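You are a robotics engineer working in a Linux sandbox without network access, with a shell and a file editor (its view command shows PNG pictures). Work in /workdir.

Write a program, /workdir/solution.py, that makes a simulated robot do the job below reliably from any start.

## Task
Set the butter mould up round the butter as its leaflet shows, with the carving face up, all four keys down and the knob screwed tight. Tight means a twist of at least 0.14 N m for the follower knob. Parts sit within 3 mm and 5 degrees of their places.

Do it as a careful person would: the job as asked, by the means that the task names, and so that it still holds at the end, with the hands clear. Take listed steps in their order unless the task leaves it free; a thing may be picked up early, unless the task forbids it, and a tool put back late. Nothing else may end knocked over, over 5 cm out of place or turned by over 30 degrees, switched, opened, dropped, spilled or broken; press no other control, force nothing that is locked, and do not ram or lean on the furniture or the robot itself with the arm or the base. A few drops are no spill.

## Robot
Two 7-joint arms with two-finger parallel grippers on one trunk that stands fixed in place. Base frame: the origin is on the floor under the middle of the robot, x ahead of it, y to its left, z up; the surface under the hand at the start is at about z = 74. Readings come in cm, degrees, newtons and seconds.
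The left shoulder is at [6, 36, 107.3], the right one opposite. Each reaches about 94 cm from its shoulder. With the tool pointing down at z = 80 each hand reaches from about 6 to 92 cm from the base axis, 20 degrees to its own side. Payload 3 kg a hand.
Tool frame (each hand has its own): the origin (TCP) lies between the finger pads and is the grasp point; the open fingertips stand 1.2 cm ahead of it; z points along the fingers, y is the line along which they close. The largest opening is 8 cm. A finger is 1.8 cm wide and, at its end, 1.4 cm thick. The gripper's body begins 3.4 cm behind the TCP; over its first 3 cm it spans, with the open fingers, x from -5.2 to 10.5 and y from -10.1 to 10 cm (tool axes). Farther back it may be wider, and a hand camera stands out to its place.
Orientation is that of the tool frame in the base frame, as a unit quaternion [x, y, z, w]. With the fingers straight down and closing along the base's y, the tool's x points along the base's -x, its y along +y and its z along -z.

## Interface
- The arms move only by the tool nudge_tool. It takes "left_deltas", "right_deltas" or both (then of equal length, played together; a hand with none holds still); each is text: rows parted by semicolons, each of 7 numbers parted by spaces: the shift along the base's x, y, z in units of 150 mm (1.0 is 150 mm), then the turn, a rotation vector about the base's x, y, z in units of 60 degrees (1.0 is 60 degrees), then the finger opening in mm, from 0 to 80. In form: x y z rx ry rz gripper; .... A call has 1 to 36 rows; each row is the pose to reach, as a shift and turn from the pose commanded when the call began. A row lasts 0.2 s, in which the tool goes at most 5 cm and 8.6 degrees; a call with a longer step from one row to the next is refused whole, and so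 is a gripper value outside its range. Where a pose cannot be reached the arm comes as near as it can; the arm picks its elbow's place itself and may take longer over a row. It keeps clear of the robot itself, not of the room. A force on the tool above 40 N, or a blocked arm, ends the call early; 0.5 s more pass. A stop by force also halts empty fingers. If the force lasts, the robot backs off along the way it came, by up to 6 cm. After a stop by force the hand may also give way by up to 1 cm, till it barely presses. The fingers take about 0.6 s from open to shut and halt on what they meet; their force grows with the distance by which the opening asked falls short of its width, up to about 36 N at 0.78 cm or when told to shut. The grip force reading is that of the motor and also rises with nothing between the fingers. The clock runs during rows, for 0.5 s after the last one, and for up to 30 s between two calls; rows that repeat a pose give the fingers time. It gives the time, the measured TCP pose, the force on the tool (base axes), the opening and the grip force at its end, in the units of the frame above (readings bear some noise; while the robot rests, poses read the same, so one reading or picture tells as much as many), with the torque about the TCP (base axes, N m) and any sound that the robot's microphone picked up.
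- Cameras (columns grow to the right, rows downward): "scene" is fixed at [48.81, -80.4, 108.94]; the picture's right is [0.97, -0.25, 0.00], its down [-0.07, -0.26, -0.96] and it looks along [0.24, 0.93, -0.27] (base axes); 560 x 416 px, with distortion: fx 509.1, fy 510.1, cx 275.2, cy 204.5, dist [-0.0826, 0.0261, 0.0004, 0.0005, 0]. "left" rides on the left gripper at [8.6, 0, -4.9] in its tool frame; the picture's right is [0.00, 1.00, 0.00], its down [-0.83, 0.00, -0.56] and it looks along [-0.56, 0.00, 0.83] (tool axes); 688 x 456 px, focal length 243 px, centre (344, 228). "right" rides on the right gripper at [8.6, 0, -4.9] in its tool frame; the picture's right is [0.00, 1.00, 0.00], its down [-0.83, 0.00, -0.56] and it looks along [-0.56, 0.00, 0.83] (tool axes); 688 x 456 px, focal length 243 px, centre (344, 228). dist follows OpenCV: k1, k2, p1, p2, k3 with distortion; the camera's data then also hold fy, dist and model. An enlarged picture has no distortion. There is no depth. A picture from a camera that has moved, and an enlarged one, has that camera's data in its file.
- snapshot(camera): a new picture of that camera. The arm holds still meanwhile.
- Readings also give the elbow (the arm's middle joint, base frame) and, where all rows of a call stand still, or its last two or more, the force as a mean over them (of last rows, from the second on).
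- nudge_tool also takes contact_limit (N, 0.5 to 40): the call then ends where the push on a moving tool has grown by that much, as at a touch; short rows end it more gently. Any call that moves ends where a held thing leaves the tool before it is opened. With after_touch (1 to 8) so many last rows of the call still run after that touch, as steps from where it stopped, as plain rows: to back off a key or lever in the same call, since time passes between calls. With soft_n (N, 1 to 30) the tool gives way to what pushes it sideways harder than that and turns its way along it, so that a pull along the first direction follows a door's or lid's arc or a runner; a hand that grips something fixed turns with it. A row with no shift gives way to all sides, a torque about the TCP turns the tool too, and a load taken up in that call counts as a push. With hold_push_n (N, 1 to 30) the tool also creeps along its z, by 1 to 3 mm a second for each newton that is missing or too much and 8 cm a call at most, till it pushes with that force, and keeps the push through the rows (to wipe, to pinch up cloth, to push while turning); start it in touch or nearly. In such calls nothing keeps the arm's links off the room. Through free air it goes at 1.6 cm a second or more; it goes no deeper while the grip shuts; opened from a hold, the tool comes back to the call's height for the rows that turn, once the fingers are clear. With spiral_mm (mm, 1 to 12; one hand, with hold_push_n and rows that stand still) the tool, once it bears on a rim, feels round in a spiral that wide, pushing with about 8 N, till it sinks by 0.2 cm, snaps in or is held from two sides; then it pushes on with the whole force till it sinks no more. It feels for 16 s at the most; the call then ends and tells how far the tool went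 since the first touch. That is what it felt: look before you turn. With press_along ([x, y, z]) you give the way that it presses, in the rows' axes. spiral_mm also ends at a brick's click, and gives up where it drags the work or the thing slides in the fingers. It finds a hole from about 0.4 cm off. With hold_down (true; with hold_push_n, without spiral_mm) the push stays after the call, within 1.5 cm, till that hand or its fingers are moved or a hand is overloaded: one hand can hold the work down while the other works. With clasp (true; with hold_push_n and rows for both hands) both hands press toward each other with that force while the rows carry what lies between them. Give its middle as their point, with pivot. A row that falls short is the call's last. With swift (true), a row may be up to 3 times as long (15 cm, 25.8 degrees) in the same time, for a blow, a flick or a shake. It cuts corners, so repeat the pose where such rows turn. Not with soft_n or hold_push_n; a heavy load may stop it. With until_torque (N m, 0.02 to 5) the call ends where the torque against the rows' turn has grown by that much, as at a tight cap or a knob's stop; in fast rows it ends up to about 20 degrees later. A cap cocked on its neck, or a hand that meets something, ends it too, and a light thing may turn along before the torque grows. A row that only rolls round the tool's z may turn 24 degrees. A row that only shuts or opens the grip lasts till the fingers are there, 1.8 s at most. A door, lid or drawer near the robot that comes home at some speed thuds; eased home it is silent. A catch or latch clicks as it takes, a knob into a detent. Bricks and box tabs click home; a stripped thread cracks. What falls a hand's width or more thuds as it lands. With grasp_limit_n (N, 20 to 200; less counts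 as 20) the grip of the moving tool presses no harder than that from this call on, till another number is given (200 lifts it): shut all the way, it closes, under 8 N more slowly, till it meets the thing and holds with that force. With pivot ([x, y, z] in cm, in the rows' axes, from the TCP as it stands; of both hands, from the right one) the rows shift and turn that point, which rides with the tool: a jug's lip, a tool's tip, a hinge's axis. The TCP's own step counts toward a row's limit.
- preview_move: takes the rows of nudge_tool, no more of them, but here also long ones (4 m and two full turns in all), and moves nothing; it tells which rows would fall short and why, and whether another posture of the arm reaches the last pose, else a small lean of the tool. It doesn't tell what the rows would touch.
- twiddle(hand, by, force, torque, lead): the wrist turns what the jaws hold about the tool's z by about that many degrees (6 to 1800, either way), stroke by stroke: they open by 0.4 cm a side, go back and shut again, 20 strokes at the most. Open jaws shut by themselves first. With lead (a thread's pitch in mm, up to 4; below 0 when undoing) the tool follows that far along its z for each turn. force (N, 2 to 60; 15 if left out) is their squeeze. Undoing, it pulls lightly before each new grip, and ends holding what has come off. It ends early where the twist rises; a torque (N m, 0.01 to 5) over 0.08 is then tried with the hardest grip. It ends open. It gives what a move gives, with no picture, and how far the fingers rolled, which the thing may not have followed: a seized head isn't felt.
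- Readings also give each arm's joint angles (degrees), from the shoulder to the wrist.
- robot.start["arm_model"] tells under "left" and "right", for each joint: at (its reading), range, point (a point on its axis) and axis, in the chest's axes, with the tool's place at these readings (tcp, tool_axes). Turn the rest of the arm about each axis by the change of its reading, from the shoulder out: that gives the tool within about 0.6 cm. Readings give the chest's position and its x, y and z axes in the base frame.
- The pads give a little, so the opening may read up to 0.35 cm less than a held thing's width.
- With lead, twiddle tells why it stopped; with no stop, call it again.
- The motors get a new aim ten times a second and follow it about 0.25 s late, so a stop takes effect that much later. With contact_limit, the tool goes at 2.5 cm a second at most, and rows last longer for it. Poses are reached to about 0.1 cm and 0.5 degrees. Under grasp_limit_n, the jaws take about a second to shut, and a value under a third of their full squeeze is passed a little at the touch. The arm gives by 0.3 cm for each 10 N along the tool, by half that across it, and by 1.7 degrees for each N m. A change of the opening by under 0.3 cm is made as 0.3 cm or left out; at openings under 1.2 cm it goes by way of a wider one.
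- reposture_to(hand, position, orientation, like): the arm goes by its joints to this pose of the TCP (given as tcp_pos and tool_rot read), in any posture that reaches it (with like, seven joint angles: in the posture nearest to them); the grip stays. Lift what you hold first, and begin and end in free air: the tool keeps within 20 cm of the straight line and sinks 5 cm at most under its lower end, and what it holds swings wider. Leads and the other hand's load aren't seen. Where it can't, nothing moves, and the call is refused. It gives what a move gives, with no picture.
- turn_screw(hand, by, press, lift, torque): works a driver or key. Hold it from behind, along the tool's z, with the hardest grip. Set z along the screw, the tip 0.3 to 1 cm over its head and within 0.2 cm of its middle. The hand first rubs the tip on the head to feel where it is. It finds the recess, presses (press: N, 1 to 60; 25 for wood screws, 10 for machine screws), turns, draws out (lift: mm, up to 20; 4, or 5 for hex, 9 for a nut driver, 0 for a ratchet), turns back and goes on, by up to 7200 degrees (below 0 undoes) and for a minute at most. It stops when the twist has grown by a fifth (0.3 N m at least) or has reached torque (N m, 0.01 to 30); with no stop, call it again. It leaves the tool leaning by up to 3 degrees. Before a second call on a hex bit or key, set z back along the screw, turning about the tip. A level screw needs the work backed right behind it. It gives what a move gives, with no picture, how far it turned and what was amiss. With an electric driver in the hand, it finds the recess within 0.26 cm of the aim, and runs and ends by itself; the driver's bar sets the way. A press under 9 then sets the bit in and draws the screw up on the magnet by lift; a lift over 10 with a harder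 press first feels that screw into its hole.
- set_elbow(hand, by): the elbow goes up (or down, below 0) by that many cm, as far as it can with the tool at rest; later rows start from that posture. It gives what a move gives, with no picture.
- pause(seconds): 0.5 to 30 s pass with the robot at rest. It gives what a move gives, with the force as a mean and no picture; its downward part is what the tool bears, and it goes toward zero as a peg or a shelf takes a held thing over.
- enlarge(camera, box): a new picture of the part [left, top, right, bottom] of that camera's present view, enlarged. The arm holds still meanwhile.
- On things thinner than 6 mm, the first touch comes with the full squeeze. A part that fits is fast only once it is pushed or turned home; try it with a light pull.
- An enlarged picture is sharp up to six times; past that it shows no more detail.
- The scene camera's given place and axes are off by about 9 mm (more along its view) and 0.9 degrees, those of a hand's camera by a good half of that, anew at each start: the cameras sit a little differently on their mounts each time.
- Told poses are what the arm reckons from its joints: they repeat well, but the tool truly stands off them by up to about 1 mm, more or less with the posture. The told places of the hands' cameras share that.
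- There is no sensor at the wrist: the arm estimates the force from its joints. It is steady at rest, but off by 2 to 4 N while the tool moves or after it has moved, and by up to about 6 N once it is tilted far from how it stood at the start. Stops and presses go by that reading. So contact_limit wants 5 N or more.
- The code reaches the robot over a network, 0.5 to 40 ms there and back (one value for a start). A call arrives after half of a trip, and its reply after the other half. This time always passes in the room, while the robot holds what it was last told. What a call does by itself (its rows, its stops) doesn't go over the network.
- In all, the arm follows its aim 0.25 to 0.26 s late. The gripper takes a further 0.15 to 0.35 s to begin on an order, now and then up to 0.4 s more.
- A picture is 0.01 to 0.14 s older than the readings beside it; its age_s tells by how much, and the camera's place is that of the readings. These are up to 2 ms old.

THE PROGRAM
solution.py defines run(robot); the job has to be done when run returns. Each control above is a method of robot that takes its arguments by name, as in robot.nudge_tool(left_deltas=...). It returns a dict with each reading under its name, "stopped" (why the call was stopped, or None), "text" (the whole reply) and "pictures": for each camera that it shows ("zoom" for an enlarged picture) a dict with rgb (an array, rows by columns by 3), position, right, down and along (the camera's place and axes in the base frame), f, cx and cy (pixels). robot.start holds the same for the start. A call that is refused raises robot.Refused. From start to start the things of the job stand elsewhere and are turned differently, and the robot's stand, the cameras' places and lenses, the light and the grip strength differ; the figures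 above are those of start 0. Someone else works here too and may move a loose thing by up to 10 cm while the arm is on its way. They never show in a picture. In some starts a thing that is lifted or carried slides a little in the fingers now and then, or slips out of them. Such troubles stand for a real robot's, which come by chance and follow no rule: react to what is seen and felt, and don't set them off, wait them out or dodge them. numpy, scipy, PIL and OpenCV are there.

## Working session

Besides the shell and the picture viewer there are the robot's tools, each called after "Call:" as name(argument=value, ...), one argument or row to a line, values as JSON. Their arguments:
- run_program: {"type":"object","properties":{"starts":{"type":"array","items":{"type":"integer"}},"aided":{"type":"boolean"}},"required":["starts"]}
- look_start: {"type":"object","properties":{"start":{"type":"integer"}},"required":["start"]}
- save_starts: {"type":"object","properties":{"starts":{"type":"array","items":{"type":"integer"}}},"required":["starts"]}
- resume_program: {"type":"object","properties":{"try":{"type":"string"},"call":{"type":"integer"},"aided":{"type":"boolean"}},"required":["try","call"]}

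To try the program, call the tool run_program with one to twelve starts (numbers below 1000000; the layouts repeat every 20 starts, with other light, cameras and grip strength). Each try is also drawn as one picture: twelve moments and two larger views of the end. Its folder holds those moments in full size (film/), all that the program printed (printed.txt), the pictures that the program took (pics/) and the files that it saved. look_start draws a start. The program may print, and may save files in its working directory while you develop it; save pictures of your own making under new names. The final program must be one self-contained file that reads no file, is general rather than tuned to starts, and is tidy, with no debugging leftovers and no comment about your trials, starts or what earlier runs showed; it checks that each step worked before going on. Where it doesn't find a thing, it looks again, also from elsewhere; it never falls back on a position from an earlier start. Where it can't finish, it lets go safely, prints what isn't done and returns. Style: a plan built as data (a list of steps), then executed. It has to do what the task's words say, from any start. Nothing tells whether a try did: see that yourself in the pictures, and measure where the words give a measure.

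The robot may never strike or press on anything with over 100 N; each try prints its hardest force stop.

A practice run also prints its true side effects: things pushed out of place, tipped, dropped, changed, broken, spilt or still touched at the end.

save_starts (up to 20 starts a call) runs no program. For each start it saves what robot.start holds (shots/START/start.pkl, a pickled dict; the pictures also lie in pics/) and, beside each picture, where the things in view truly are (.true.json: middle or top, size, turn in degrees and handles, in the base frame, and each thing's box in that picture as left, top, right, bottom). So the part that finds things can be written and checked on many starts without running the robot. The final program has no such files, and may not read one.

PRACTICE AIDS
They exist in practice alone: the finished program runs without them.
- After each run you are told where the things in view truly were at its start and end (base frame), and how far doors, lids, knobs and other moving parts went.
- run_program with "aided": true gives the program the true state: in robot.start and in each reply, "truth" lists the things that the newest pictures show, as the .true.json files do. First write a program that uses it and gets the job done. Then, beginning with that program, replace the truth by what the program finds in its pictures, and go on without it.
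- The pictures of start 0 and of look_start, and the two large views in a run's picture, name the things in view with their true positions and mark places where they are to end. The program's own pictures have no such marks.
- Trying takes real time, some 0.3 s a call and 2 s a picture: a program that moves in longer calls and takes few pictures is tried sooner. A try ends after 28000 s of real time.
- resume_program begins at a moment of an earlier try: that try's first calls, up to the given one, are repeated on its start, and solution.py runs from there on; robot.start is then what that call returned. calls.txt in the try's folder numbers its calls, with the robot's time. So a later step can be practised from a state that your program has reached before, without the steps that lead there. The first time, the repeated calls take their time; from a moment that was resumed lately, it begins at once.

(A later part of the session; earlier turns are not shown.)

```bash
cd /workdir && ls && wc -l src/*.py dev/*.py dev/*.sh && cat src/a_geom.py src/b_parts.py
```

```text
__pycache__
dev
leaflets.pkl
mont.py
pics
runs
shots
solution.py
src
start0
tab.py
truths.pkl
v
   219 src/a_geom.py
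   159 src/b_parts.py
   334 src/c_vision.py
   211 src/d_arm.py
   218 src/e_grasp.py
   190 src/f_bench.py
   396 src/g_job.py
    37 src/h_run.py
    42 dev/base.py
    29 dev/dims.py
    32 dev/e1.py
    25 dev/e2.py
    66 dev/e3.py
     6 dev/ed.py
    22 dev/feas.py
    86 dev/hooks.py
    10 dev/lay.py
    15 dev/m1.py
    68 dev/m2.py
    33 dev/m3.py
    11 dev/m4.py
    14 dev/q.py
    25 dev/resume.py
    15 dev/show.py
    26 dev/surv.py
    17 dev/t1.py
    12 dev/t2.py
    60 dev/vt.py
    17 dev/x0.py
    15 dev/x1.py
    38 dev/x2.py
    26 dev/x3.py
     4 dev/lg.sh
     5 dev/mk.sh
     3 dev/sum.sh
  2486 total
"""Sets up the butter mould: ends, print plate, butter, sides, keys, follower, knob.

Lengths are in cm and angles in degrees unless a name says otherwise. A pose is a 4x4 matrix.
"""
import collections
import contextlib
import itertools
import time

import cv2
import numpy as np
from scipy.ndimage import maximum_filter
from scipy.spatial import ConvexHull
from scipy.spatial.transform import Rotation

X, Y, Z = np.eye(3)
TABLE = 74.0


# ---------------------------------------------------------------- poses

def rot(axis, degrees):
    return Rotation.from_rotvec(np.radians(degrees) * np.asarray(axis, float)).as_matrix()


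def rotvec(R):
    """Rotation vector in degrees."""
    return Rotation.from_matrix(R).as_rotvec(degrees=True)


def pose(p=(0, 0, 0), R=np.eye(3)):
    T = np.eye(4)
    T[:3, :3], T[:3, 3] = R, p
    return T


def flat(x, y, z, yaw=0.0):
    return pose((x, y, z), rot(Z, yaw))


def inv(T):
    return pose(-T[:3, :3].T @ T[:3, 3], T[:3, :3].T)


def apply(T, points):
    return np.asarray(points, float) @ T[:3, :3].T + T[:3, 3]


def shifted(T, by):
    return pose(T[:3, 3] + by, T[:3, :3])


def moved(T, step):
    """T shifted by step[:3] and turned about its own origin by step[3:], in base axes."""
    return pose(T[:3, 3] + step[:3], rot(step[3:], 1.0) @ T[:3, :3])


def step_between(A, B):
    return np.r_[B[:3, 3] - A[:3, 3], rotvec(B[:3, :3] @ A[:3, :3].T)]


def yaw_of(T):
    return np.degrees(np.arctan2(T[1, 0], T[0, 0]))


def tilt_of(T):
    return np.degrees(np.arccos(np.clip(T[2, 2], -1, 1)))


def unit(v):
    v = np.asarray(v, float)
    return v / np.maximum(np.linalg.norm(v, axis=-1, keepdims=True), 1e-12)


def size(v):
    return float(np.linalg.norm(v))


# ---------------------------------------------------------------- shapes

class Solid:
    """A convex piece, given by points on its hull."""

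    def __init__(self, points):
        self.hull = ConvexHull(np.asarray(points, float))
        self.corners = self.hull.points[self.hull.vertices]
        _, first = np.unique(self.hull.equations.round(4) + 0.0, axis=0, return_index=True)
        self.planes = self.hull.equations[first]
        self.centre = (self.corners.min(0) + self.corners.max(0)) / 2
        self.radius = np.linalg.norm(self.corners - self.centre, axis=1).max()

    def distance(self, points):
        """Signed distance; a little too small off edges and corners."""
        return (points @ self.planes[:, :3].T + self.planes[:, 3]).max(-1)

    def edges(self):
        hull = self.hull
        for i, others in enumerate(hull.neighbors):
            for k, j in enumerate(others):
                n1, n2 = hull.equations[i, :3], hull.equations[j, :3]
                if i < j and n1 @ n2 < 0.9999:
                    a, b = hull.points[np.delete(hull.simplices[i], k)]
                    yield a, b, n1, n2

    def hides(self, eye, points, margin):
        """Which of the points lie behind this piece, grown by the margin, as seen from the eye."""
        rays = points - eye
        reach = np.linalg.norm(rays, axis=1)
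        rays = rays / reach[:, None]
        off = self.centre - eye
        near = np.flatnonzero(off @ off - (rays @ off) ** 2 < (self.radius + 2 * margin) ** 2)
        slope = rays[near] @ self.planes[:, :3].T
        slope[np.abs(slope) < 1e-9] = 1e-9
        t = (margin - self.planes[:, :3] @ eye - self.planes[:, 3]) / slope
        enter = np.where(slope < 0, t, 0).max(1)
        leave = np.minimum(np.where(slope > 0, t, 1e9).min(1), reach[near])
        hidden = np.zeros(len(points), bool)
        hidden[near] = leave - enter > 0.06
        return hidden


def span(v):
    return (-v, v) if np.isscalar(v) else v


def corners(x, y, z):
    """Corners of a box; a single number stands for the span from minus to plus it."""
    return np.array(list(itertools.product(span(x), span(y), span(z))), float)


def box(x, y, z):
    return Solid(corners(x, y, z))


def rounded_box(x, y, z, radius):
    inner = corners(*[(span(v)[0] + radius, span(v)[1] - radius) for v in (x, y, z)])
    ball = unit([d for d in itertools.product((0, 0.58, 1), repeat=3) if max(d) == 1])
    return Solid([c + radius * np.sign(c - inner.mean(0)) * d for c in inner for d in ball])


def circle(radius, z, n=24):
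    a = np.arange(n) * 2 * np.pi / n
    return np.c_[radius * np.cos(a), radius * np.sin(a), np.full(n, z)]


def lathe(*profile):
    return Solid(np.vstack([circle(r, z) for r, z in profile]))


class Shape:
    """Convex pieces, and points along the edges that a picture of them can show."""

    def __init__(self, solids, spacing, marks=()):
        self.solids = solids
        self.corners = np.vstack([s.corners for s in solids])
        self.centre = (self.corners.min(0) + self.corners.max(0)) / 2
        self.radius = np.linalg.norm(self.corners - self.centre, axis=1).max()
        self.inner = np.vstack([(s.corners + s.centre) / 2 for s in solids])
        rows = []
        edges = [e for s in solids for e in s.edges()]
        for a, b, n1, n2 in edges:
            rows += [np.r_[p, unit(b - a), n1, n2, w] for p, w in self._along(a, b, spacing)]
        rows = np.array(rows)
        rows = rows[self._on_crease(rows[:, :3], rows[:, 3:6]) | (np.sum(rows[:, 6:9] * rows[:, 9:12], 1) > 0.82)]
        for loop, normal in marks:
            for a, b in zip(loop, np.roll(loop, -1, 0)):
                rows = np.vstack([rows] + [np.r_[p, unit(b - a), normal, -normal, w] for p, w in self._along(a, b, spacing)])
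        rows = rows[np.sort(np.unique(rows[:, :3].round(3) + 0.0, axis=0, return_index=True)[1])]
        self.points, self.tangents, self.n1, self.n2 = rows[:, :12].reshape(-1, 4, 3).transpose(1, 0, 2)
        self.weights = rows[:, 12]
        self.smooth = np.sum(self.n1 * self.n2, 1) > 0.82

    @staticmethod
    def _along(a, b, spacing):
        n = max(1, round(size(b - a) / spacing))
        return [(a + (b - a) * (k + 0.5) / n, min(1.0, size(b - a) / n / spacing)) for k in range(n)]

    def _on_crease(self, points, tangents):
        """False where two pieces join flush, so that no edge shows."""
        u = unit(np.cross(tangents, [0.31, 0.53, 0.79]))
        v = np.cross(tangents, u)
        ring = circle(0.01, 0, 48)
        probes = points[:, None] + ring[:, :1] * u[:, None] + ring[:, 1:2] * v[:, None]
        share = (self.distance(probes) < 1e-6).mean(1)
        return (np.abs(share - 0.5) > 0.05) & (share < 0.95)

    def distance(self, points):
        return np.min([s.distance(points) for s in self.solids], axis=0)

    def hides(self, eye, points, margin=0.0):
        return np.any([s.hides(eye, points, margin) for s in self.solids], axis=0)

    def outline(self, eye):
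        """Indices of the edge points that the eye sees, were nothing else in the way."""
        rays = self.points - eye
        rim = np.sum(rays * self.n1, 1) * np.sum(rays * self.n2, 1) < 0
        index = np.flatnonzero(rim | ~self.smooth)
        return index[~self.hides(eye, self.points[index])]


def clearance(these, those, enough=3.0):
    """The gap between two lists of (shape, pose), up to enough; below zero where they overlap."""
    gap = enough
    for (a, A), (b, B) in itertools.product(these, those):
        if size(apply(A, a.centre) - apply(B, b.centre)) - a.radius - b.radius < gap:
            for first, second, T in ((a, b, inv(B) @ A), (b, a, inv(A) @ B)):
                points = apply(T, first.points)
                points = points[np.linalg.norm(points - second.centre, axis=1) < second.radius + gap]
                gap = min(gap, second.distance(points).min(initial=gap))
    return gap


def lowest(these):
    return min(apply(T, shape.corners)[:, 2].min() for shape, T in these)


def resting(shape, R, spot):
    """The pose of a shape so turned that has its middle over the spot and its lowest point level with it."""
    return pose(spot - np.r_[(R @ shape.centre)[:2], (shape.corners @ R[2]).min()], R)


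# ---------------------------------------------------------------- the parts
# Each has its origin in the middle of its foot and its x along the mould's length.

def sole_shape():
    solids = [box(12, 9.2, (0, 1.8)), box(6.98, 3.01, (1.8, 2.5))]
    for s in (-1, 1):
        solids += [box(12, (3.01 * s, 9.2 * s), (1.8, 2.8)), box((8.82 * s, 12 * s), 3.01, (1.8, 2.8))]
    return Shape(solids, 0.6)


def end_shape():
    solids = [Solid(np.vstack([corners(0.9, 3.0, (0.2, 7.4)), corners(0.7, 2.8, (0, 0.2))]))]
    z = (4.4, 6.2)
    for s in (-1, 1):
        solids += [box(0.9, (3.0 * s, 4.47 * s), z), box((0.42 * s, 0.9 * s), (4.47, 5.31), z),
                   box((0.42 * s, 0.9 * s), (-4.47, -5.31), z),
                   Solid(np.vstack([corners(0.9, (5.31 * s, 6.2 * s), z), corners(0.6, (6.2 * s, 6.6 * s), (4.7, 5.9))]))]
    return Shape(solids, 0.35)


def side_shape():
    z = (3.3, 5.3)
    solids = [box(10.8, 0.7, (0, z[0])), box(10.8, 0.7, (z[1], 6.4)), box(6.9, 0.7, z)]
    solids += [box((8.9 * s, 10.8 * s), 0.7, z) for s in (-1, 1)]
    return Shape(solids, 0.5)


def key_shape():
    shaft = Solid(np.vstack([corners(0.4, 0.4, (0.25, 2.8)), corners(0.2, 0.2, (0, 0.25))]))
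    return Shape([shaft, rounded_box(1.1, 0.4, (2.8, 5.6), 0.12)], 0.25)


def plate_shape():
    def leaf(stalk, tip, width):
        a, b = np.r_[stalk, 1.15], np.r_[tip, 1.15]
        aside = width * unit(np.cross(Z, b - a))
        sides = ((0, 0), (0.3, 0.9), (0.62, 0.95), (1, 0), (0.62, -0.95), (0.3, -0.9))
        return np.array([a + (b - a) * u + aside * v for u, v in sides]), Z

    marks = [leaf(0.35 * d, 2.1 * d, 0.4) for d in circle(1, 0, 8)[:, :2]]
    marks += [leaf((s * x, 0), (s * (x + 1.05), t * 1.03), 0.31)
              for x in (2.45, 3.33, 4.2, 5.08) for s in (-1, 1) for t in (-1, 1)]
    return Shape([box(6.89, 2.9, (0, 1.11))], 0.5, marks)


def butter_shape(width=5.4):
    return Shape([rounded_box(6.5, width / 2, (0, 4.2), 0.4)], 0.5)


def follower_shape():
    stud = lathe((0.3, 2.4), (0.3, 3.2), (0.2, 3.3))
    ridge_foot = corners(5.0, 1.1, (1.06, 1.06))[[0, 2, 6, 4]]
    return Shape([box(6.85, 2.9, (0, 1.05)), rounded_box(5.0, 1.1, (0.8, 2.4), 0.15), stud], 0.5, [(ridge_foot, Z)])


def knob_shape():
    foot = lathe((1.1, 0), (1.2, 0.1), (1.2, 1.0), (1.02, 1.6))
    head = lathe((1.02, 1.6), (1.72, 2.3), (1.8, 2.5), (1.78, 3.7), (1.6, 4.05), (1.25, 4.25), (0.5, 4.4))
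    return Shape([foot, head], 0.3, [(circle(0.48, 0, 12), -Z)])


def leaflet_shape():
    return Shape([Solid(np.vstack([corners(21, (0, 0.3), (0, 0.05)), corners(21, (13.4, 13.7), (26.45, 26.5))]))], 1.0)


UPRIGHT = (np.eye(3), 180)


class Kind:
    """What a sort of thing is like: its shape, the hue that sets a patch of it off, and how it may rest.

    A rest is an orientation, and the range of headings (from that one on) over which it looks different.
    """

    def __init__(self, shape, hue, contrast, patch=None, rests=(UPRIGHT,)):
        self.shape, self.hue, self.contrast, self.rests = shape, hue, contrast, rests
        self.patch = shape.corners if patch is None else patch


KINDS = {
    "sole": Kind(sole_shape(), "red", 0.08),
    "rack": Kind(Shape([box(12.5, 14.5, (0, 1.8))], 0.8), "blue", 0.3),
    "board": Kind(Shape([box(9, 14.5, (0, 1.2))], 0.8), "blue", 0.3),
    "leaflet": Kind(leaflet_shape(), "white", 0.25, corners(21, (0, 2), (0, 4)), [(rot(Z, -130), 80)]),
    "end": Kind(end_shape(), "red", 0.15, corners(0.9, 3, (0, 7.4)), [UPRIGHT, (rot(Y, 90), 360)]),
    "side": Kind(side_shape(), "red", np.inf, rests=[UPRIGHT, (rot(X, 90), 360)]),
    "key": Kind(key_shape(), "dark", 0.6, corners(1.1, 0.4, (2.8, 5.6)), [UPRIGHT, (rot(X, 90), 360)]),
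    "plate": Kind(plate_shape(), "dark", 0.25, corners(6, 1, 1.15 + np.array([0, 0.01]))),
    "butter": Kind(butter_shape(), "yellow", 0.2),
    "follower": Kind(follower_shape(), "red", 0.12, corners(5, 1.1, (1.05, 2.4))),
    "knob": Kind(knob_shape(), "red", 0.15, rests=[(np.eye(3), 1), (rot(X, 85), 360), (rot(X, 180), 1)]),
}

SQUEEZED_BUTTER = butter_shape(5.18)
FITTINGS = ("sole", "rack", "board", "leaflet")

# Where the parts stand in their rack, and where they belong on the sole.
RACK_SLOTS = {"end": [flat(x, -5.5, 0.8) for x in (-3, -9)],
              "side": [flat(0, y, 0.8) for y in (6.5, 12)],
              "key": [flat(x, y, 0.4) for y in (-5, 0) for x in (9.5, 3.5)]}
PLACES = {"end": [flat(x, 0, 1.8) for x in (-7.9, 7.9)],
          "plate": [flat(0, 0, 2.5)],
          "butter": [flat(0, 0, 3.7)],
          "side": [flat(0, y, 2.8) for y in (-3.72, 3.72)],
          "key": [flat(x, y, 5.2) for x in (-7.9, 7.9) for y in (-4.89, 4.89)],
          "follower": [flat(0, 0, 7.9)],
          "knob": [flat(0, 0, 10.5)]}


class Thing:
    def __init__(self, kind, T):
        self.kind, self.shape, self.T = kind, KINDS[kind].shape, T
        self.riders = []

    def move_to(self, T):
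        """The riders, which are the parts that sit in this thing, go along."""
        for rider in self.riders:
            rider.T = T @ inv(self.T) @ rider.T
        self.T = T

    def copy_at(self, T):
        copy = Thing(self.kind, self.T)
        copy.riders = [Thing(rider.kind, rider.T) for rider in self.riders]
        copy.move_to(T)
        return copy

    def shape_with_riders(self):
        return Shape([Solid(apply(inv(self.T) @ t.T, s.corners)) for t in [self] + self.riders for s in t.shape.solids], 0.8)

    @property
    def p(self):
        return self.T[:3, 3]

    @property
    def centre(self):
        return apply(self.T, self.shape.centre)


def bodies(things):
    return [(t.shape, t.T) for t in things]


# ---------------------------------------------------------------- the gripper, in its tool frame

FINGER = Shape([Solid(np.vstack([corners(0.9, (0, 1.5), (-0.7, 0.9)), corners(0.6, (0, 1.5), (0.9, 1.2))])),
                Solid(np.vstack([corners(0.9, (0.9, 1.5), (-0.8, -0.7)), corners(1.1, (1.6, 2.7), (-3.0, -2.5))])),
                box(1.1, (0.2, 2.7), (-3.5, -2.9))], 0.5)
PALM = Shape([box(2.4, 10.2, (-12, -3.4)), box((-5.2, -2.4), 1.8, (-8.8, -4.8)), lathe((5, -26), (5, -10.5))], 0.8)
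CAMERA = Shape([Solid([(x, y, z) for y in (-1.5, 1.5) for x, z in ((9.6, -4.2), (11.5, -7.2), (7.2, -5.8), (3, -11))])], 0.8)


def fingers(tool, gap):
    return [(FINGER, tool @ pose((0, s * gap / 2, 0), rot(Z, 90 - 90 * s))) for s in (1, -1)]


def gripper(tool, gap):
    return fingers(tool, gap) + [(PALM, tool), (CAMERA, tool)]
```

```bash
cd /workdir && cat src/d_arm.py src/e_grasp.py
```

```text
# ---------------------------------------------------------------- the arms

DOWN = np.diag([-1.0, 1.0, -1.0])
LENS = pose((8.6, 0, -4.9), rot(Y, -34.22) @ rot(Z, 90))
UPPER_ARM, FOREARM, FOREARM_DROOP, WRIST_BACK, WRIST_ASIDE = 32.66, 39.28, 12.1, 20.7, 8.8
SOFT_SQUEEZES, SOFT_GRIP_N = (0.195, 0.195, 0.195, 0.25, 0.32, 0.42, 0.55, 0.7, 0.85, 1.0), 3.3
ROW_UNITS = np.repeat([15.0, 60.0], 3)


class Trouble(Exception):
    """Something did not go as planned."""


def square_to(v, axis):
    return unit(v - (v @ axis) * axis)


def lean_and_yaw(T):
    """The tool's orientation as a yaw of the downward tool and then a lean (a rotation vector)."""
    lean = unit(np.cross(-Z, T[:3, 2])) * np.degrees(np.arccos(np.clip(-T[2, 2], -1, 1)))
    return lean, yaw_of(rot(lean, -1.0) @ T[:3, :3] @ DOWN)


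def tool_at(p, yaw=0.0, lean=(0, 0, 0)):
    return pose(p, rot(lean, 1.0) @ rot(Z, yaw) @ DOWN)


def backed(T, by):
    return shifted(T, -by * T[:3, 2])


class Hand:
    def __init__(self, robot, name, readings):
        self.robot, self.name, self.readings = robot, name, readings
        self.side = 1 if name == "left" else -1
        chest = pose(readings["chest position"], np.transpose(readings["chest axes"]))
        self.shoulder = apply(chest, readings["arm_model"][name]["point"][0])
        self.parking = tool_at((52, 44 * self.side, TABLE + 32))
        self.reading_error = np.zeros(6)
        self.aim, self.opening = self.tool, min(self.gap, 8.0)
        self.mount = Mount()
        self.held, self.hold, self.width = None, None, 0.0

    @property
    def tool(self):
        R = Rotation.from_quat(self.readings[self.name + "_tool_rot"]).as_matrix()
        return moved(pose(self.readings[self.name + "_tcp_pos"], R), self.reading_error)

    @property
    def gap(self):
        return self.readings[self.name + "_finger_gap"]

    @property
    def force(self):
        return np.array(self.readings[self.name + "_ft_force"])

    @property
    def grip_force(self):
        return self.readings[self.name + "_grip_force"]

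    @property
    def has_lost_hold(self):
        return self.gap < max(self.width - 0.9, self.width / 2) or self.grip_force < 1.0

    @property
    def is_parked(self):
        return size(step_between(self.aim, self.parking)) < 2

    def bodies(self, T):
        return gripper(T, self.opening) + ([(self.held.shape, T @ self.hold)] if self.held else [])

    def posture(self, T):
        """With the elbow up: the wrist's distance from the shoulder, and the angles of the last three joints."""
        z = T[:3, 2]
        flange = T[:3, 3] - WRIST_BACK * z - self.shoulder
        back = square_to(-flange, z)
        for _ in range(3):
            wrist = flange + WRIST_ASIDE * back
            stretch = size(wrist)
            dip = np.arccos(min(1.0, (FOREARM ** 2 + stretch ** 2 - UPPER_ARM ** 2) / (2 * FOREARM * stretch)))
            dip += np.radians(FOREARM_DROOP)
            forearm = np.cos(dip) * wrist / stretch - np.sin(dip) * square_to(Z, wrist / stretch)
            back = square_to(-forearm, z)
        twist = self.side * np.degrees(np.arctan2(back @ T[:3, 1], back @ T[:3, 0]))
        roll, bend = np.degrees(np.arccos(np.clip([square_to(z, forearm) @ square_to(-Z, forearm), forearm @ z], -1, 1)))
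        return stretch, roll, bend, (twist + 225) % 360 - 225

    def reaches(self, T, spare=0.0):
        stretch, roll, bend, twist = self.posture(T)
        return 30 < stretch < 71.2 - spare and roll < min(70 + bend / 2, 3 * bend) and 15 < bend < 150 and -188 < twist < 98

    def take_in(self, reply):
        self.readings.update(reply)
        if self.held:
            self.held.move_to(self.tool @ self.hold)
        return reply

    def follow(self, poses, **options):
        """Goes through the poses, one a row; returns why it was stopped, or None."""
        while poses:
            count = 1
            while count < min(len(poses), 36) and size(step_between(self.aim, poses[count])[3:]) < 170:
                count += 1
            rows = [np.r_[step_between(self.aim, T) / ROW_UNITS, 10 * self.opening] for T in poses[:count]]
            text = "; ".join(" ".join(f"{v:.5f}" for v in row) for row in rows)
            stopped = self.take_in(self.robot.nudge_tool(**{self.name + "_deltas": text}, **options))["stopped"]
            self.aim = self.tool if stopped else poses[count - 1]
            if stopped:
                return stopped
            poses = poses[count:]
        return None

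    def route(self, stations, pace):
        return [T for A, B in zip((self.aim,) + stations, stations) for T in self.way(A, B, pace)]

    def way(self, A, B, pace=4.0):
        """Poses from A to B along a straight line, turning the way that the last joint allows."""
        (lean_a, yaw_a), (lean_b, yaw_b) = lean_and_yaw(A), lean_and_yaw(B)
        twist = self.side * (self.posture(B)[3] - self.posture(A)[3])
        turn = yaw_b - yaw_a + 360 * round((twist - yaw_b + yaw_a) / 360)
        count = int(max(size(B[:3, 3] - A[:3, 3]) / pace, (abs(turn) + size(lean_b - lean_a)) / min(8.0, 5 * pace))) + 1
        return [tool_at(A[:3, 3] + u * (B[:3, 3] - A[:3, 3]), yaw_a + u * turn, lean_a + u * (lean_b - lean_a))
                for u in np.arange(1, count + 1) / count]

    def feel(self, *stations, limit=8.0, pace=0.5):
        """Goes slowly by way of the stations and stops at a touch; returns whether it was stopped."""
        return self.follow(self.route(stations, pace), contact_limit=limit) is not None

    def reach_in(self, *stations):
        """Feels its way to the last station, trying once more after a touch; returns whether it got there."""
        if self.feel(*stations):
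            self.feel(stations[-1])
        return size((self.tool - stations[-1])[:3, 3]) < 0.3

    def go(self, *stations, pace=4.0):
        """Goes through free air by way of the stations."""
        for _ in range(3):
            stopped = self.follow(self.route(stations, pace))
            if stopped:
                raise Trouble(f"the {self.name} hand {stopped}")
            miss = step_between(self.tool, stations[-1])
            if size(miss[:3]) < 0.2 and size(miss[3:]) < 1.0:
                return
            self.aim, stations = self.tool, stations[-1:]
        raise Trouble(f"the {self.name} hand did not get where it was sent")

    def unwind(self):
        """Goes to the parking place by the joints, in a posture like that of the start."""
        self.take_in(self.robot.reposture_to(hand=self.name, position=self.parking[:3, 3].tolist(),
                                             orientation=Rotation.from_matrix(self.parking[:3, :3]).as_quat().tolist(),
                                             like=self.robot.start[self.name + "_joint angles"]))
        self.aim = self.tool

    def grip(self, opening, **options):
        self.opening = float(np.clip(opening, 0, 8))
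        self.follow([self.aim], **options)

    def open_if_empty(self):
        if not self.held:
            self.opening = 8.0

    def grip_gently(self, width):
        """Shuts slowly on something soft, to barely under its width; where that holds too lightly, anew and a little further.

        Asked for much less than the width, the jaws may answer the touch with their full least force.
        """
        wide, at = self.opening, self.aim
        for squeeze in SOFT_SQUEEZES:
            self.follow([backed(at, 0.5)], grasp_limit_n=20)
            self.opening = width - squeeze
            self.follow([at])
            time.sleep(2.0)
            self.take_in(self.robot.pause(seconds=0.5))
            if self.grip_force > SOFT_GRIP_N:
                return
            self.grip(wide)

    def window(self, points):
        """The part of the camera's picture that holds the points; None where that is nearly all of it."""
        wide = self.robot.start["pictures"][self.name]
        q = apply(inv(self.tool @ LENS), points)
        pixels = q[:, :2] / np.maximum(q[:, 2:], 0.1) * wide["f"] + [wide["cx"], wide["cy"]]
        frame = np.array(np.shape(wide["rgb"])[1::-1])
        low, high = np.clip(pixels.min(0) - 20, 0, frame), np.clip(pixels.max(0) + 20, 0, frame)
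        share = max(0.25, ((high - low) / frame).max())
        corner = np.clip((low + high - share * frame) / 2, 0, (1 - share) * frame)
        return [int(v) for v in np.r_[corner, corner + share * frame]] if share < 0.8 else None

    def view(self, other, points=None):
        """A picture of this hand's camera, enlarged round the points if any are given.

        From then on the tool's pose is reckoned as the camera's is, so that it agrees with what is seen.
        """
        window = points is not None and self.window(points)
        if window:
            picture = self.robot.enlarge(camera=self.name, box=window)["pictures"]["zoom"]
        else:
            picture = self.robot.snapshot(camera=self.name)["pictures"][self.name]
        view = View(picture, self.mount, fingers(self.tool, self.gap) + gripper(other.tool, other.gap))
        self.aim = view.told @ inv(LENS)
        self.reading_error += step_between(self.tool, self.aim)
        self.take_in({})
        return view


def viewpoint(target, distance, heading, slant=22.0):
    """The tool pose whose camera sees the target clear of the fingers, its line of sight slanting toward the heading."""
    R = rot(Z, heading) @ rot(Y, -slant) @ rot(Z, 90) @ rot(X, 180)
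    return pose(target - distance * R[:, 2], R @ rot(X, -12)) @ inv(LENS)


# ---------------------------------------------------------------- choosing grasps

ROUND = circle(1, 0, 12)[:6]

# Where a part can be pinched: the TCP's deepest place, the closing axis, the width and a cost.
# It is fitted with one of the first sort; those of the second only serve to pick it up when it lies otherwise.
PINCHES = {
    "end": ([((0, 0, 6.5), X, 1.8, 0)],
            [((0, 0, 2.4), Y, 6.0, 0), ((0, 0, 3.7), Z, 7.4, 2), ((0, 0, 1.8), X, 1.8, 1)]),
    "side": ([((x, 0, 5.55), Y, 1.4, abs(x)) for x in (0, -2, 2)],
             [((x, 0, 3.2), Z, 6.4, abs(x) / 4) for x in (0, -4.5, 4.5)] + [((x, 0, 1.0), Y, 1.4, 1) for x in (-3, 3)]),
    "key": ([((0, 0, 4.45), X, 2.2, 0), ((0, 0, 4.45), Y, 0.8, 2)],
            [((0, 0, 1.6), X, 0.8, 0), ((0, 0, 1.6), Y, 0.8, 0)]),
    "plate": ([((x, 0, 1.68), Y, 5.8, abs(x) / 2) for x in np.arange(-4.0, 4.1)],
              [((x, 0, 0.55), Y, 5.8, abs(x) / 4) for x in (0, -3, 3, -5.7, 5.7)] + [((x, 0, 0.6), Z, 1.2, 0) for x in (-3, 3)]),
    "butter": ([((x, 0, 2.3), Y, 5.4, 2 * abs(x)) for x in (0, -1, 1)],
               [((0, 0, 2.1), Z, 4.2, 0)] + [((x, 0, z), Y, 5.4, 2 * abs(x)) for x in (0, -1, 1, -2, 2) for z in (1.6, 2.6)]),
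    "follower": ([((x, 0, 2.5), Y, 2.2, abs(x)) for x in (0, -2, 2)],
                 [((x, 0, 0.6), Y, 5.8, 0) for x in (0, -3, 3)]),
    "knob": ([((0, 0, 3.3), across, 3.6, 0) for across in ROUND],
             [((0, 0, 0.6), across, 2.4, 0) for across in ROUND]),
}
HALF_TURN = [flat(0, 0, 0, yaw) for yaw in (0, 180)]
SYMMETRIES = {kind: HALF_TURN for kind in PINCHES}
SYMMETRIES["knob"] = [flat(0, 0, 0, yaw) for yaw in range(0, 360, 30)]
APPROACH = 4.5


class Grasp:
    """The tool's pose in a part's frame.

    Where the arm cannot come in square, the pads are slanted by a roll till the part comes free and turns square to them.
    """

    def __init__(self, T, width, cost, roll=0.0):
        self.T, self.width, self.cost, self.roll = T, width, cost, roll
        self.aside, self.span, self.opening = 0.0, width, None

    def tool(self, part_pose):
        return part_pose @ self.T @ pose(R=rot(X, self.roll)) @ pose(self.aside * Y)

    def centre_on(self, part):
        """Centres the pads on what lies between them; returns whether both get enough of a bearing."""
        depths, across = np.meshgrid(np.arange(1.2, -1.0, -0.15), np.arange(-4.0, 4.01, 0.05), indexing="ij")
        inside = part.shape.distance(apply(self.tool(np.eye(4)), np.stack([0 * across, across, depths], -1))) < 0
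        sides = [np.where(inside, s * across, -9).max(1) for s in (1, -1)]
        if self.roll:
            self.aside, self.span = (sides[0].max() - sides[1].max()) / 2, sides[0].max() + sides[1].max()
        bearing = min(0.15 * np.sum(side > max(side.max() - 0.6, self.width / 2 - 0.9)) for side in sides)
        return bearing > (1.1 if part.kind == "butter" else 0.5)


def grasps(kind, for_fitting):
    pitches = range(-180, 180, 15) if not for_fitting else (0,) if kind == "knob" else range(-30, 31, 10)
    backs = (0, 0.12) if kind == "plate" and for_fitting else (0, 0.5, 0.95)
    for point, across, width, cost in PINCHES[kind][0 if for_fitting else 1]:
        along = Y if across is Z else -Z
        for closing, pitch, back in itertools.product((across, -across), pitches, backs):
            R = np.c_[np.cross(closing, along), closing, along] @ rot(Y, pitch)
            yield Grasp(backed(pose(point, R), back), width, cost + 2 * back + for_fitting * abs(pitch) / 8)


def room_for(tool, gap, obstacles):
    """The gap between the gripper and the obstacles or the table; its body needs more than its fingers."""
    hand = gripper(tool, gap)
    return min(min(lowest(some) - TABLE, clearance(some, obstacles, 1.0)) - more for some, more in ((hand[:2], 0), (hand[2:], 0.3)))


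def opening_for(grasp, part_pose, part, obstacles):
    """The widest of a few openings with which the hand can come in, or None."""
    tool = grasp.tool(part_pose)
    if clearance(gripper(grasp.T, grasp.width + 0.3), [(part.shape, np.eye(4))], 1.0) < 0.1:
        return None
    for spare in (2.6, 1.6, 0.8):
        opening = min(8.0, grasp.span + spare)
        if all(room_for(backed(tool, by), opening, obstacles + [(part.shape, part_pose)]) > 0.15 for by in (0, 1.5, APPROACH)):
            return opening
    return None


class Target:
    """A part's place on its base, and the stations (shifts from that place) through which it goes home."""

    def __init__(self, base, place, stations):
        self.base, self.place, self.stations = base, place, stations

    def pose(self, shift=(0, 0, 0)):
        return self.base.T @ shifted(self.place, shift)

    @property
    def midway(self):
        """The station half along the last stretch."""
        return (self.stations[-2] + self.stations[-1]) / 2

    def way_out(self, part):
        """The shift that draws a part back along the last stretch of its way home; none if it is not on that stretch."""
        here = apply(inv(self.base.T), part.p) - self.place[:3, 3]
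        outward = unit(self.stations[-2] - self.stations[-1])
        left = (self.stations[-2] - here) @ outward
        on_it = left > 0 and size(np.cross(here, outward)) < 0.6 and here @ outward > -0.6
        return self.base.T[:3, :3] @ outward * left * on_it

    def turned_for(self, hand, part, grasp, obstacles, room=0.1):
        """This target with the part turned so that the hand can fit it with that grasp, or None."""
        options, last = [], self.midway if part.kind == "side" else 0 * Z
        for symmetry in SYMMETRIES[part.kind]:
            target = Target(self.base, self.place @ symmetry, self.stations)
            tools = [target.pose(shift) @ grasp.T for shift in [last, 12 * Z] + self.stations[:-1]]
            if all(hand.reaches(tool) for tool in tools):
                camera_outside = size((apply(tools[0], LENS[:3, 3]) - self.base.p)[:2])
                options.append((abs(hand.posture(tools[0])[3] + 45) / 100 - camera_outside / 4, tools, target))
        for _, tools, target in sorted(options, key=lambda option: option[0]):
            if all(room_for(tool, grasp.width + 0.6, obstacles) > room for tool in tools):
                return target
        return None


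def picks(hands, part, obstacles, choices, wanted):
    """Yields each hand and grasp that can take the part where it lies and is wanted, the best first."""
    options, unwanted = [], set()
    for grasp, roll in itertools.product(choices, range(-28, 29, 4)):
        lean = np.degrees(np.arccos(np.clip(-(part.T[2, :3] @ grasp.T[:3, :3] @ (0, -np.sin(np.radians(roll)), np.cos(np.radians(roll)))), -1, 1)))
        if lean < 62:
            cost = grasp.cost + abs(roll) / 3 + lean / 20
            options += [(cost + size(part.p - hand.shoulder) / 5, hand, grasp, roll) for hand in hands]
    for _, hand, square, roll in sorted(options, key=lambda option: option[0]):
        grasp = Grasp(square.T, square.width, square.cost, roll)
        if (hand, square) not in unwanted and hand.reaches(grasp.tool(part.T), -0.7) and grasp.centre_on(part):
            tool = grasp.tool(part.T)
            if hand.reaches(tool) and hand.reaches(shifted(tool, 10 * Z)):
                grasp.opening = opening_for(grasp, part.T, part, obstacles)
            if grasp.opening and wanted(hand, grasp):
                yield hand, grasp
            elif grasp.opening:
                unwanted.add((hand, square))


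def hooks(hands, part, others):
    """Yields a hand, an opening and the tool's stations for sliding the part toward that hand, fingertips behind it."""
    hand, obstacles = min(hands, key=lambda hand: size(part.p - hand.shoulder)), bodies(others)
    inward = square_to(hand.shoulder - part.p, Z)
    way = max((square_to(s * axis, Z) for axis in part.T[:3, :3].T for s in (1, -1) if abs(axis[2]) < 0.6), key=inward.dot)
    yaw = np.degrees(np.arctan2(-way[1], -way[0]))
    points = apply(part.T, part.shape.corners) - part.centre
    ahead = points @ way
    front_foot = part.centre[2] + points[ahead > 0, 2].min()
    back_top = points[ahead < ahead.min() + 0.5, 2].max()
    opening = np.clip(0.45 * np.ptp(points @ np.cross(way, Z)) - 1.5, 0, 6)
    steps = [t for t in others if t.kind in FITTINGS and apply(t.T, t.shape.corners)[:, 2].max() < front_foot + 0.2]
    rise = max(0.0, min(front_foot, TABLE + 1.3) - lowest(bodies([part]))) * Z
    walls = bodies([t for t in others if t not in steps])
    room = min(0.3, clearance(bodies([part]), walls) - 0.05)
    for length in (9.0, 7.0, 5.0):
        if any(clearance([(part.shape, shifted(part.T, d * way))], walls) < room for d in np.arange(1.0, length + 1)):
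            continue
        for lean, depth in itertools.product(range(0, 33, 4), (1.0, 0.6, 0.2, -0.2, -0.5)):
            at_edge = tool_at(part.centre + ahead.min() * way + (back_top - depth) * Z, yaw, lean * np.cross(Z, way))
            behind = (shifted(at_edge, -d * way) for d in np.arange(0.6, 3.0, 0.15))
            tool = next((T for T in behind if clearance(fingers(T, opening), bodies([part])) > 0.3), at_edge)
            tools = [tool_at(tool[:3, 3] + d * way + rise * (d > 1), yaw, max(0.0, lean - 2.5 * d) * np.cross(Z, way))
                     for d in (0.0, 0.5, 3.5, length)]
            if (all(hand.reaches(T) and room_for(T, opening, obstacles) > 0.15 for T in tools + [backed(tool, APPROACH)])
                    and room_for(shifted(tool, 0.4 * way), opening, bodies([part])) > -0.2):
                yield hand, opening, tools


def spot_for(hand, part, hold, obstacles):
    """A pose on the bare table in front of the robot at which the hand can lay the part down, or None."""
    rests = [R @ S[:3, :3] for R, _ in KINDS[part.kind].rests for S in SYMMETRIES[part.kind]]
    rests = sorted(rests, key=lambda R: (R @ hold[:3, :3].T)[2, 2])[:3] + [DOWN @ hold[:3, :3]]
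    spots = [(x, y, TABLE) for x in range(44, 70, 4) for y in range(-40, 41, 4)]
    spots.sort(key=lambda spot: size(np.subtract(spot[:2], (50, 16 * hand.side))))
    for rest, spot in itertools.product(rests, spots):
        for yaw in range(0, 360, 45):
            T = resting(part.shape, rot(Z, yaw) @ rest, np.array(spot))
            tool = T @ inv(hold)
            if lowest(gripper(tool, hand.width + 1)) < TABLE + 0.1:
                break
            if (hand.reaches(tool, 3) and hand.reaches(shifted(tool, 12 * Z), 3) and clearance([(part.shape, T)], obstacles, 5) > 4
                    and clearance(gripper(tool, 8), obstacles) > 1):
                return T
    return None


def meeting_pose(giver, given, taker, taken):
    """A pose in mid-air at which both hands can hold the part, each coming from its own side; or None."""
    apart = unit((taken.T - given.T)[:3, 2]) * giver.side
    mean = (taken.T + given.T)[:3, 2]
    down = square_to(mean + 0.01 * given.T[:3, 0], apart)
    for lean in (20, 0, 40, 60, 90, 120, 150, 180, 210, 240, 270, 300, 330):
        for yaw in (0, -20, 20):
            R = rot(Z, yaw) @ rot(Y, -lean) @ DOWN @ np.array([np.cross(apart, down), apart, down])
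            T = pose(np.array([58, 0, TABLE + 27]) - R @ taken.T[:3, 3], R)
            tools = ((giver, T @ given.T), (taker, T @ taken.T), (taker, backed(T @ taken.T, 10)))
            if all(hand.reaches(tool) and tool[2, 2] < 0.1 for hand, tool in tools):
                return T
    return None


def hands_apart(one, other):
    """Whether two grippers keep clear of each other; their bodies need more room than their fingers."""
    return clearance(one[2:], other[2:], 1.0) > 0.8 and clearance(one, other, 0.4) > 0.3


def handover(giver, given, taker, part, target, obstacles):
    """The taker's grasp and the meeting pose for passing the part on so that it can be fitted, or None."""
    for taken in sorted(grasps(part.kind, True), key=lambda grasp: grasp.cost):
        taken.opening = min(8.0, taken.width + 1.8)
        moments = ((given.width, taken.opening, 0), (given.width, taken.opening, 3), (given.width, taken.width, 0),
                   (given.width + 1.0, taken.width, 0))
        if (taken.T[:3, 2] @ given.T[:3, 2] < 0.3 and taken.centre_on(part)
                and all(hands_apart(gripper(given.T, a), gripper(backed(taken.T, back), b)) for a, b, back in moments)):
            meeting = meeting_pose(giver, given, taker, taken)
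            if meeting is not None and target.turned_for(taker, part, taken, obstacles):
                return taken, meeting
    return None
```

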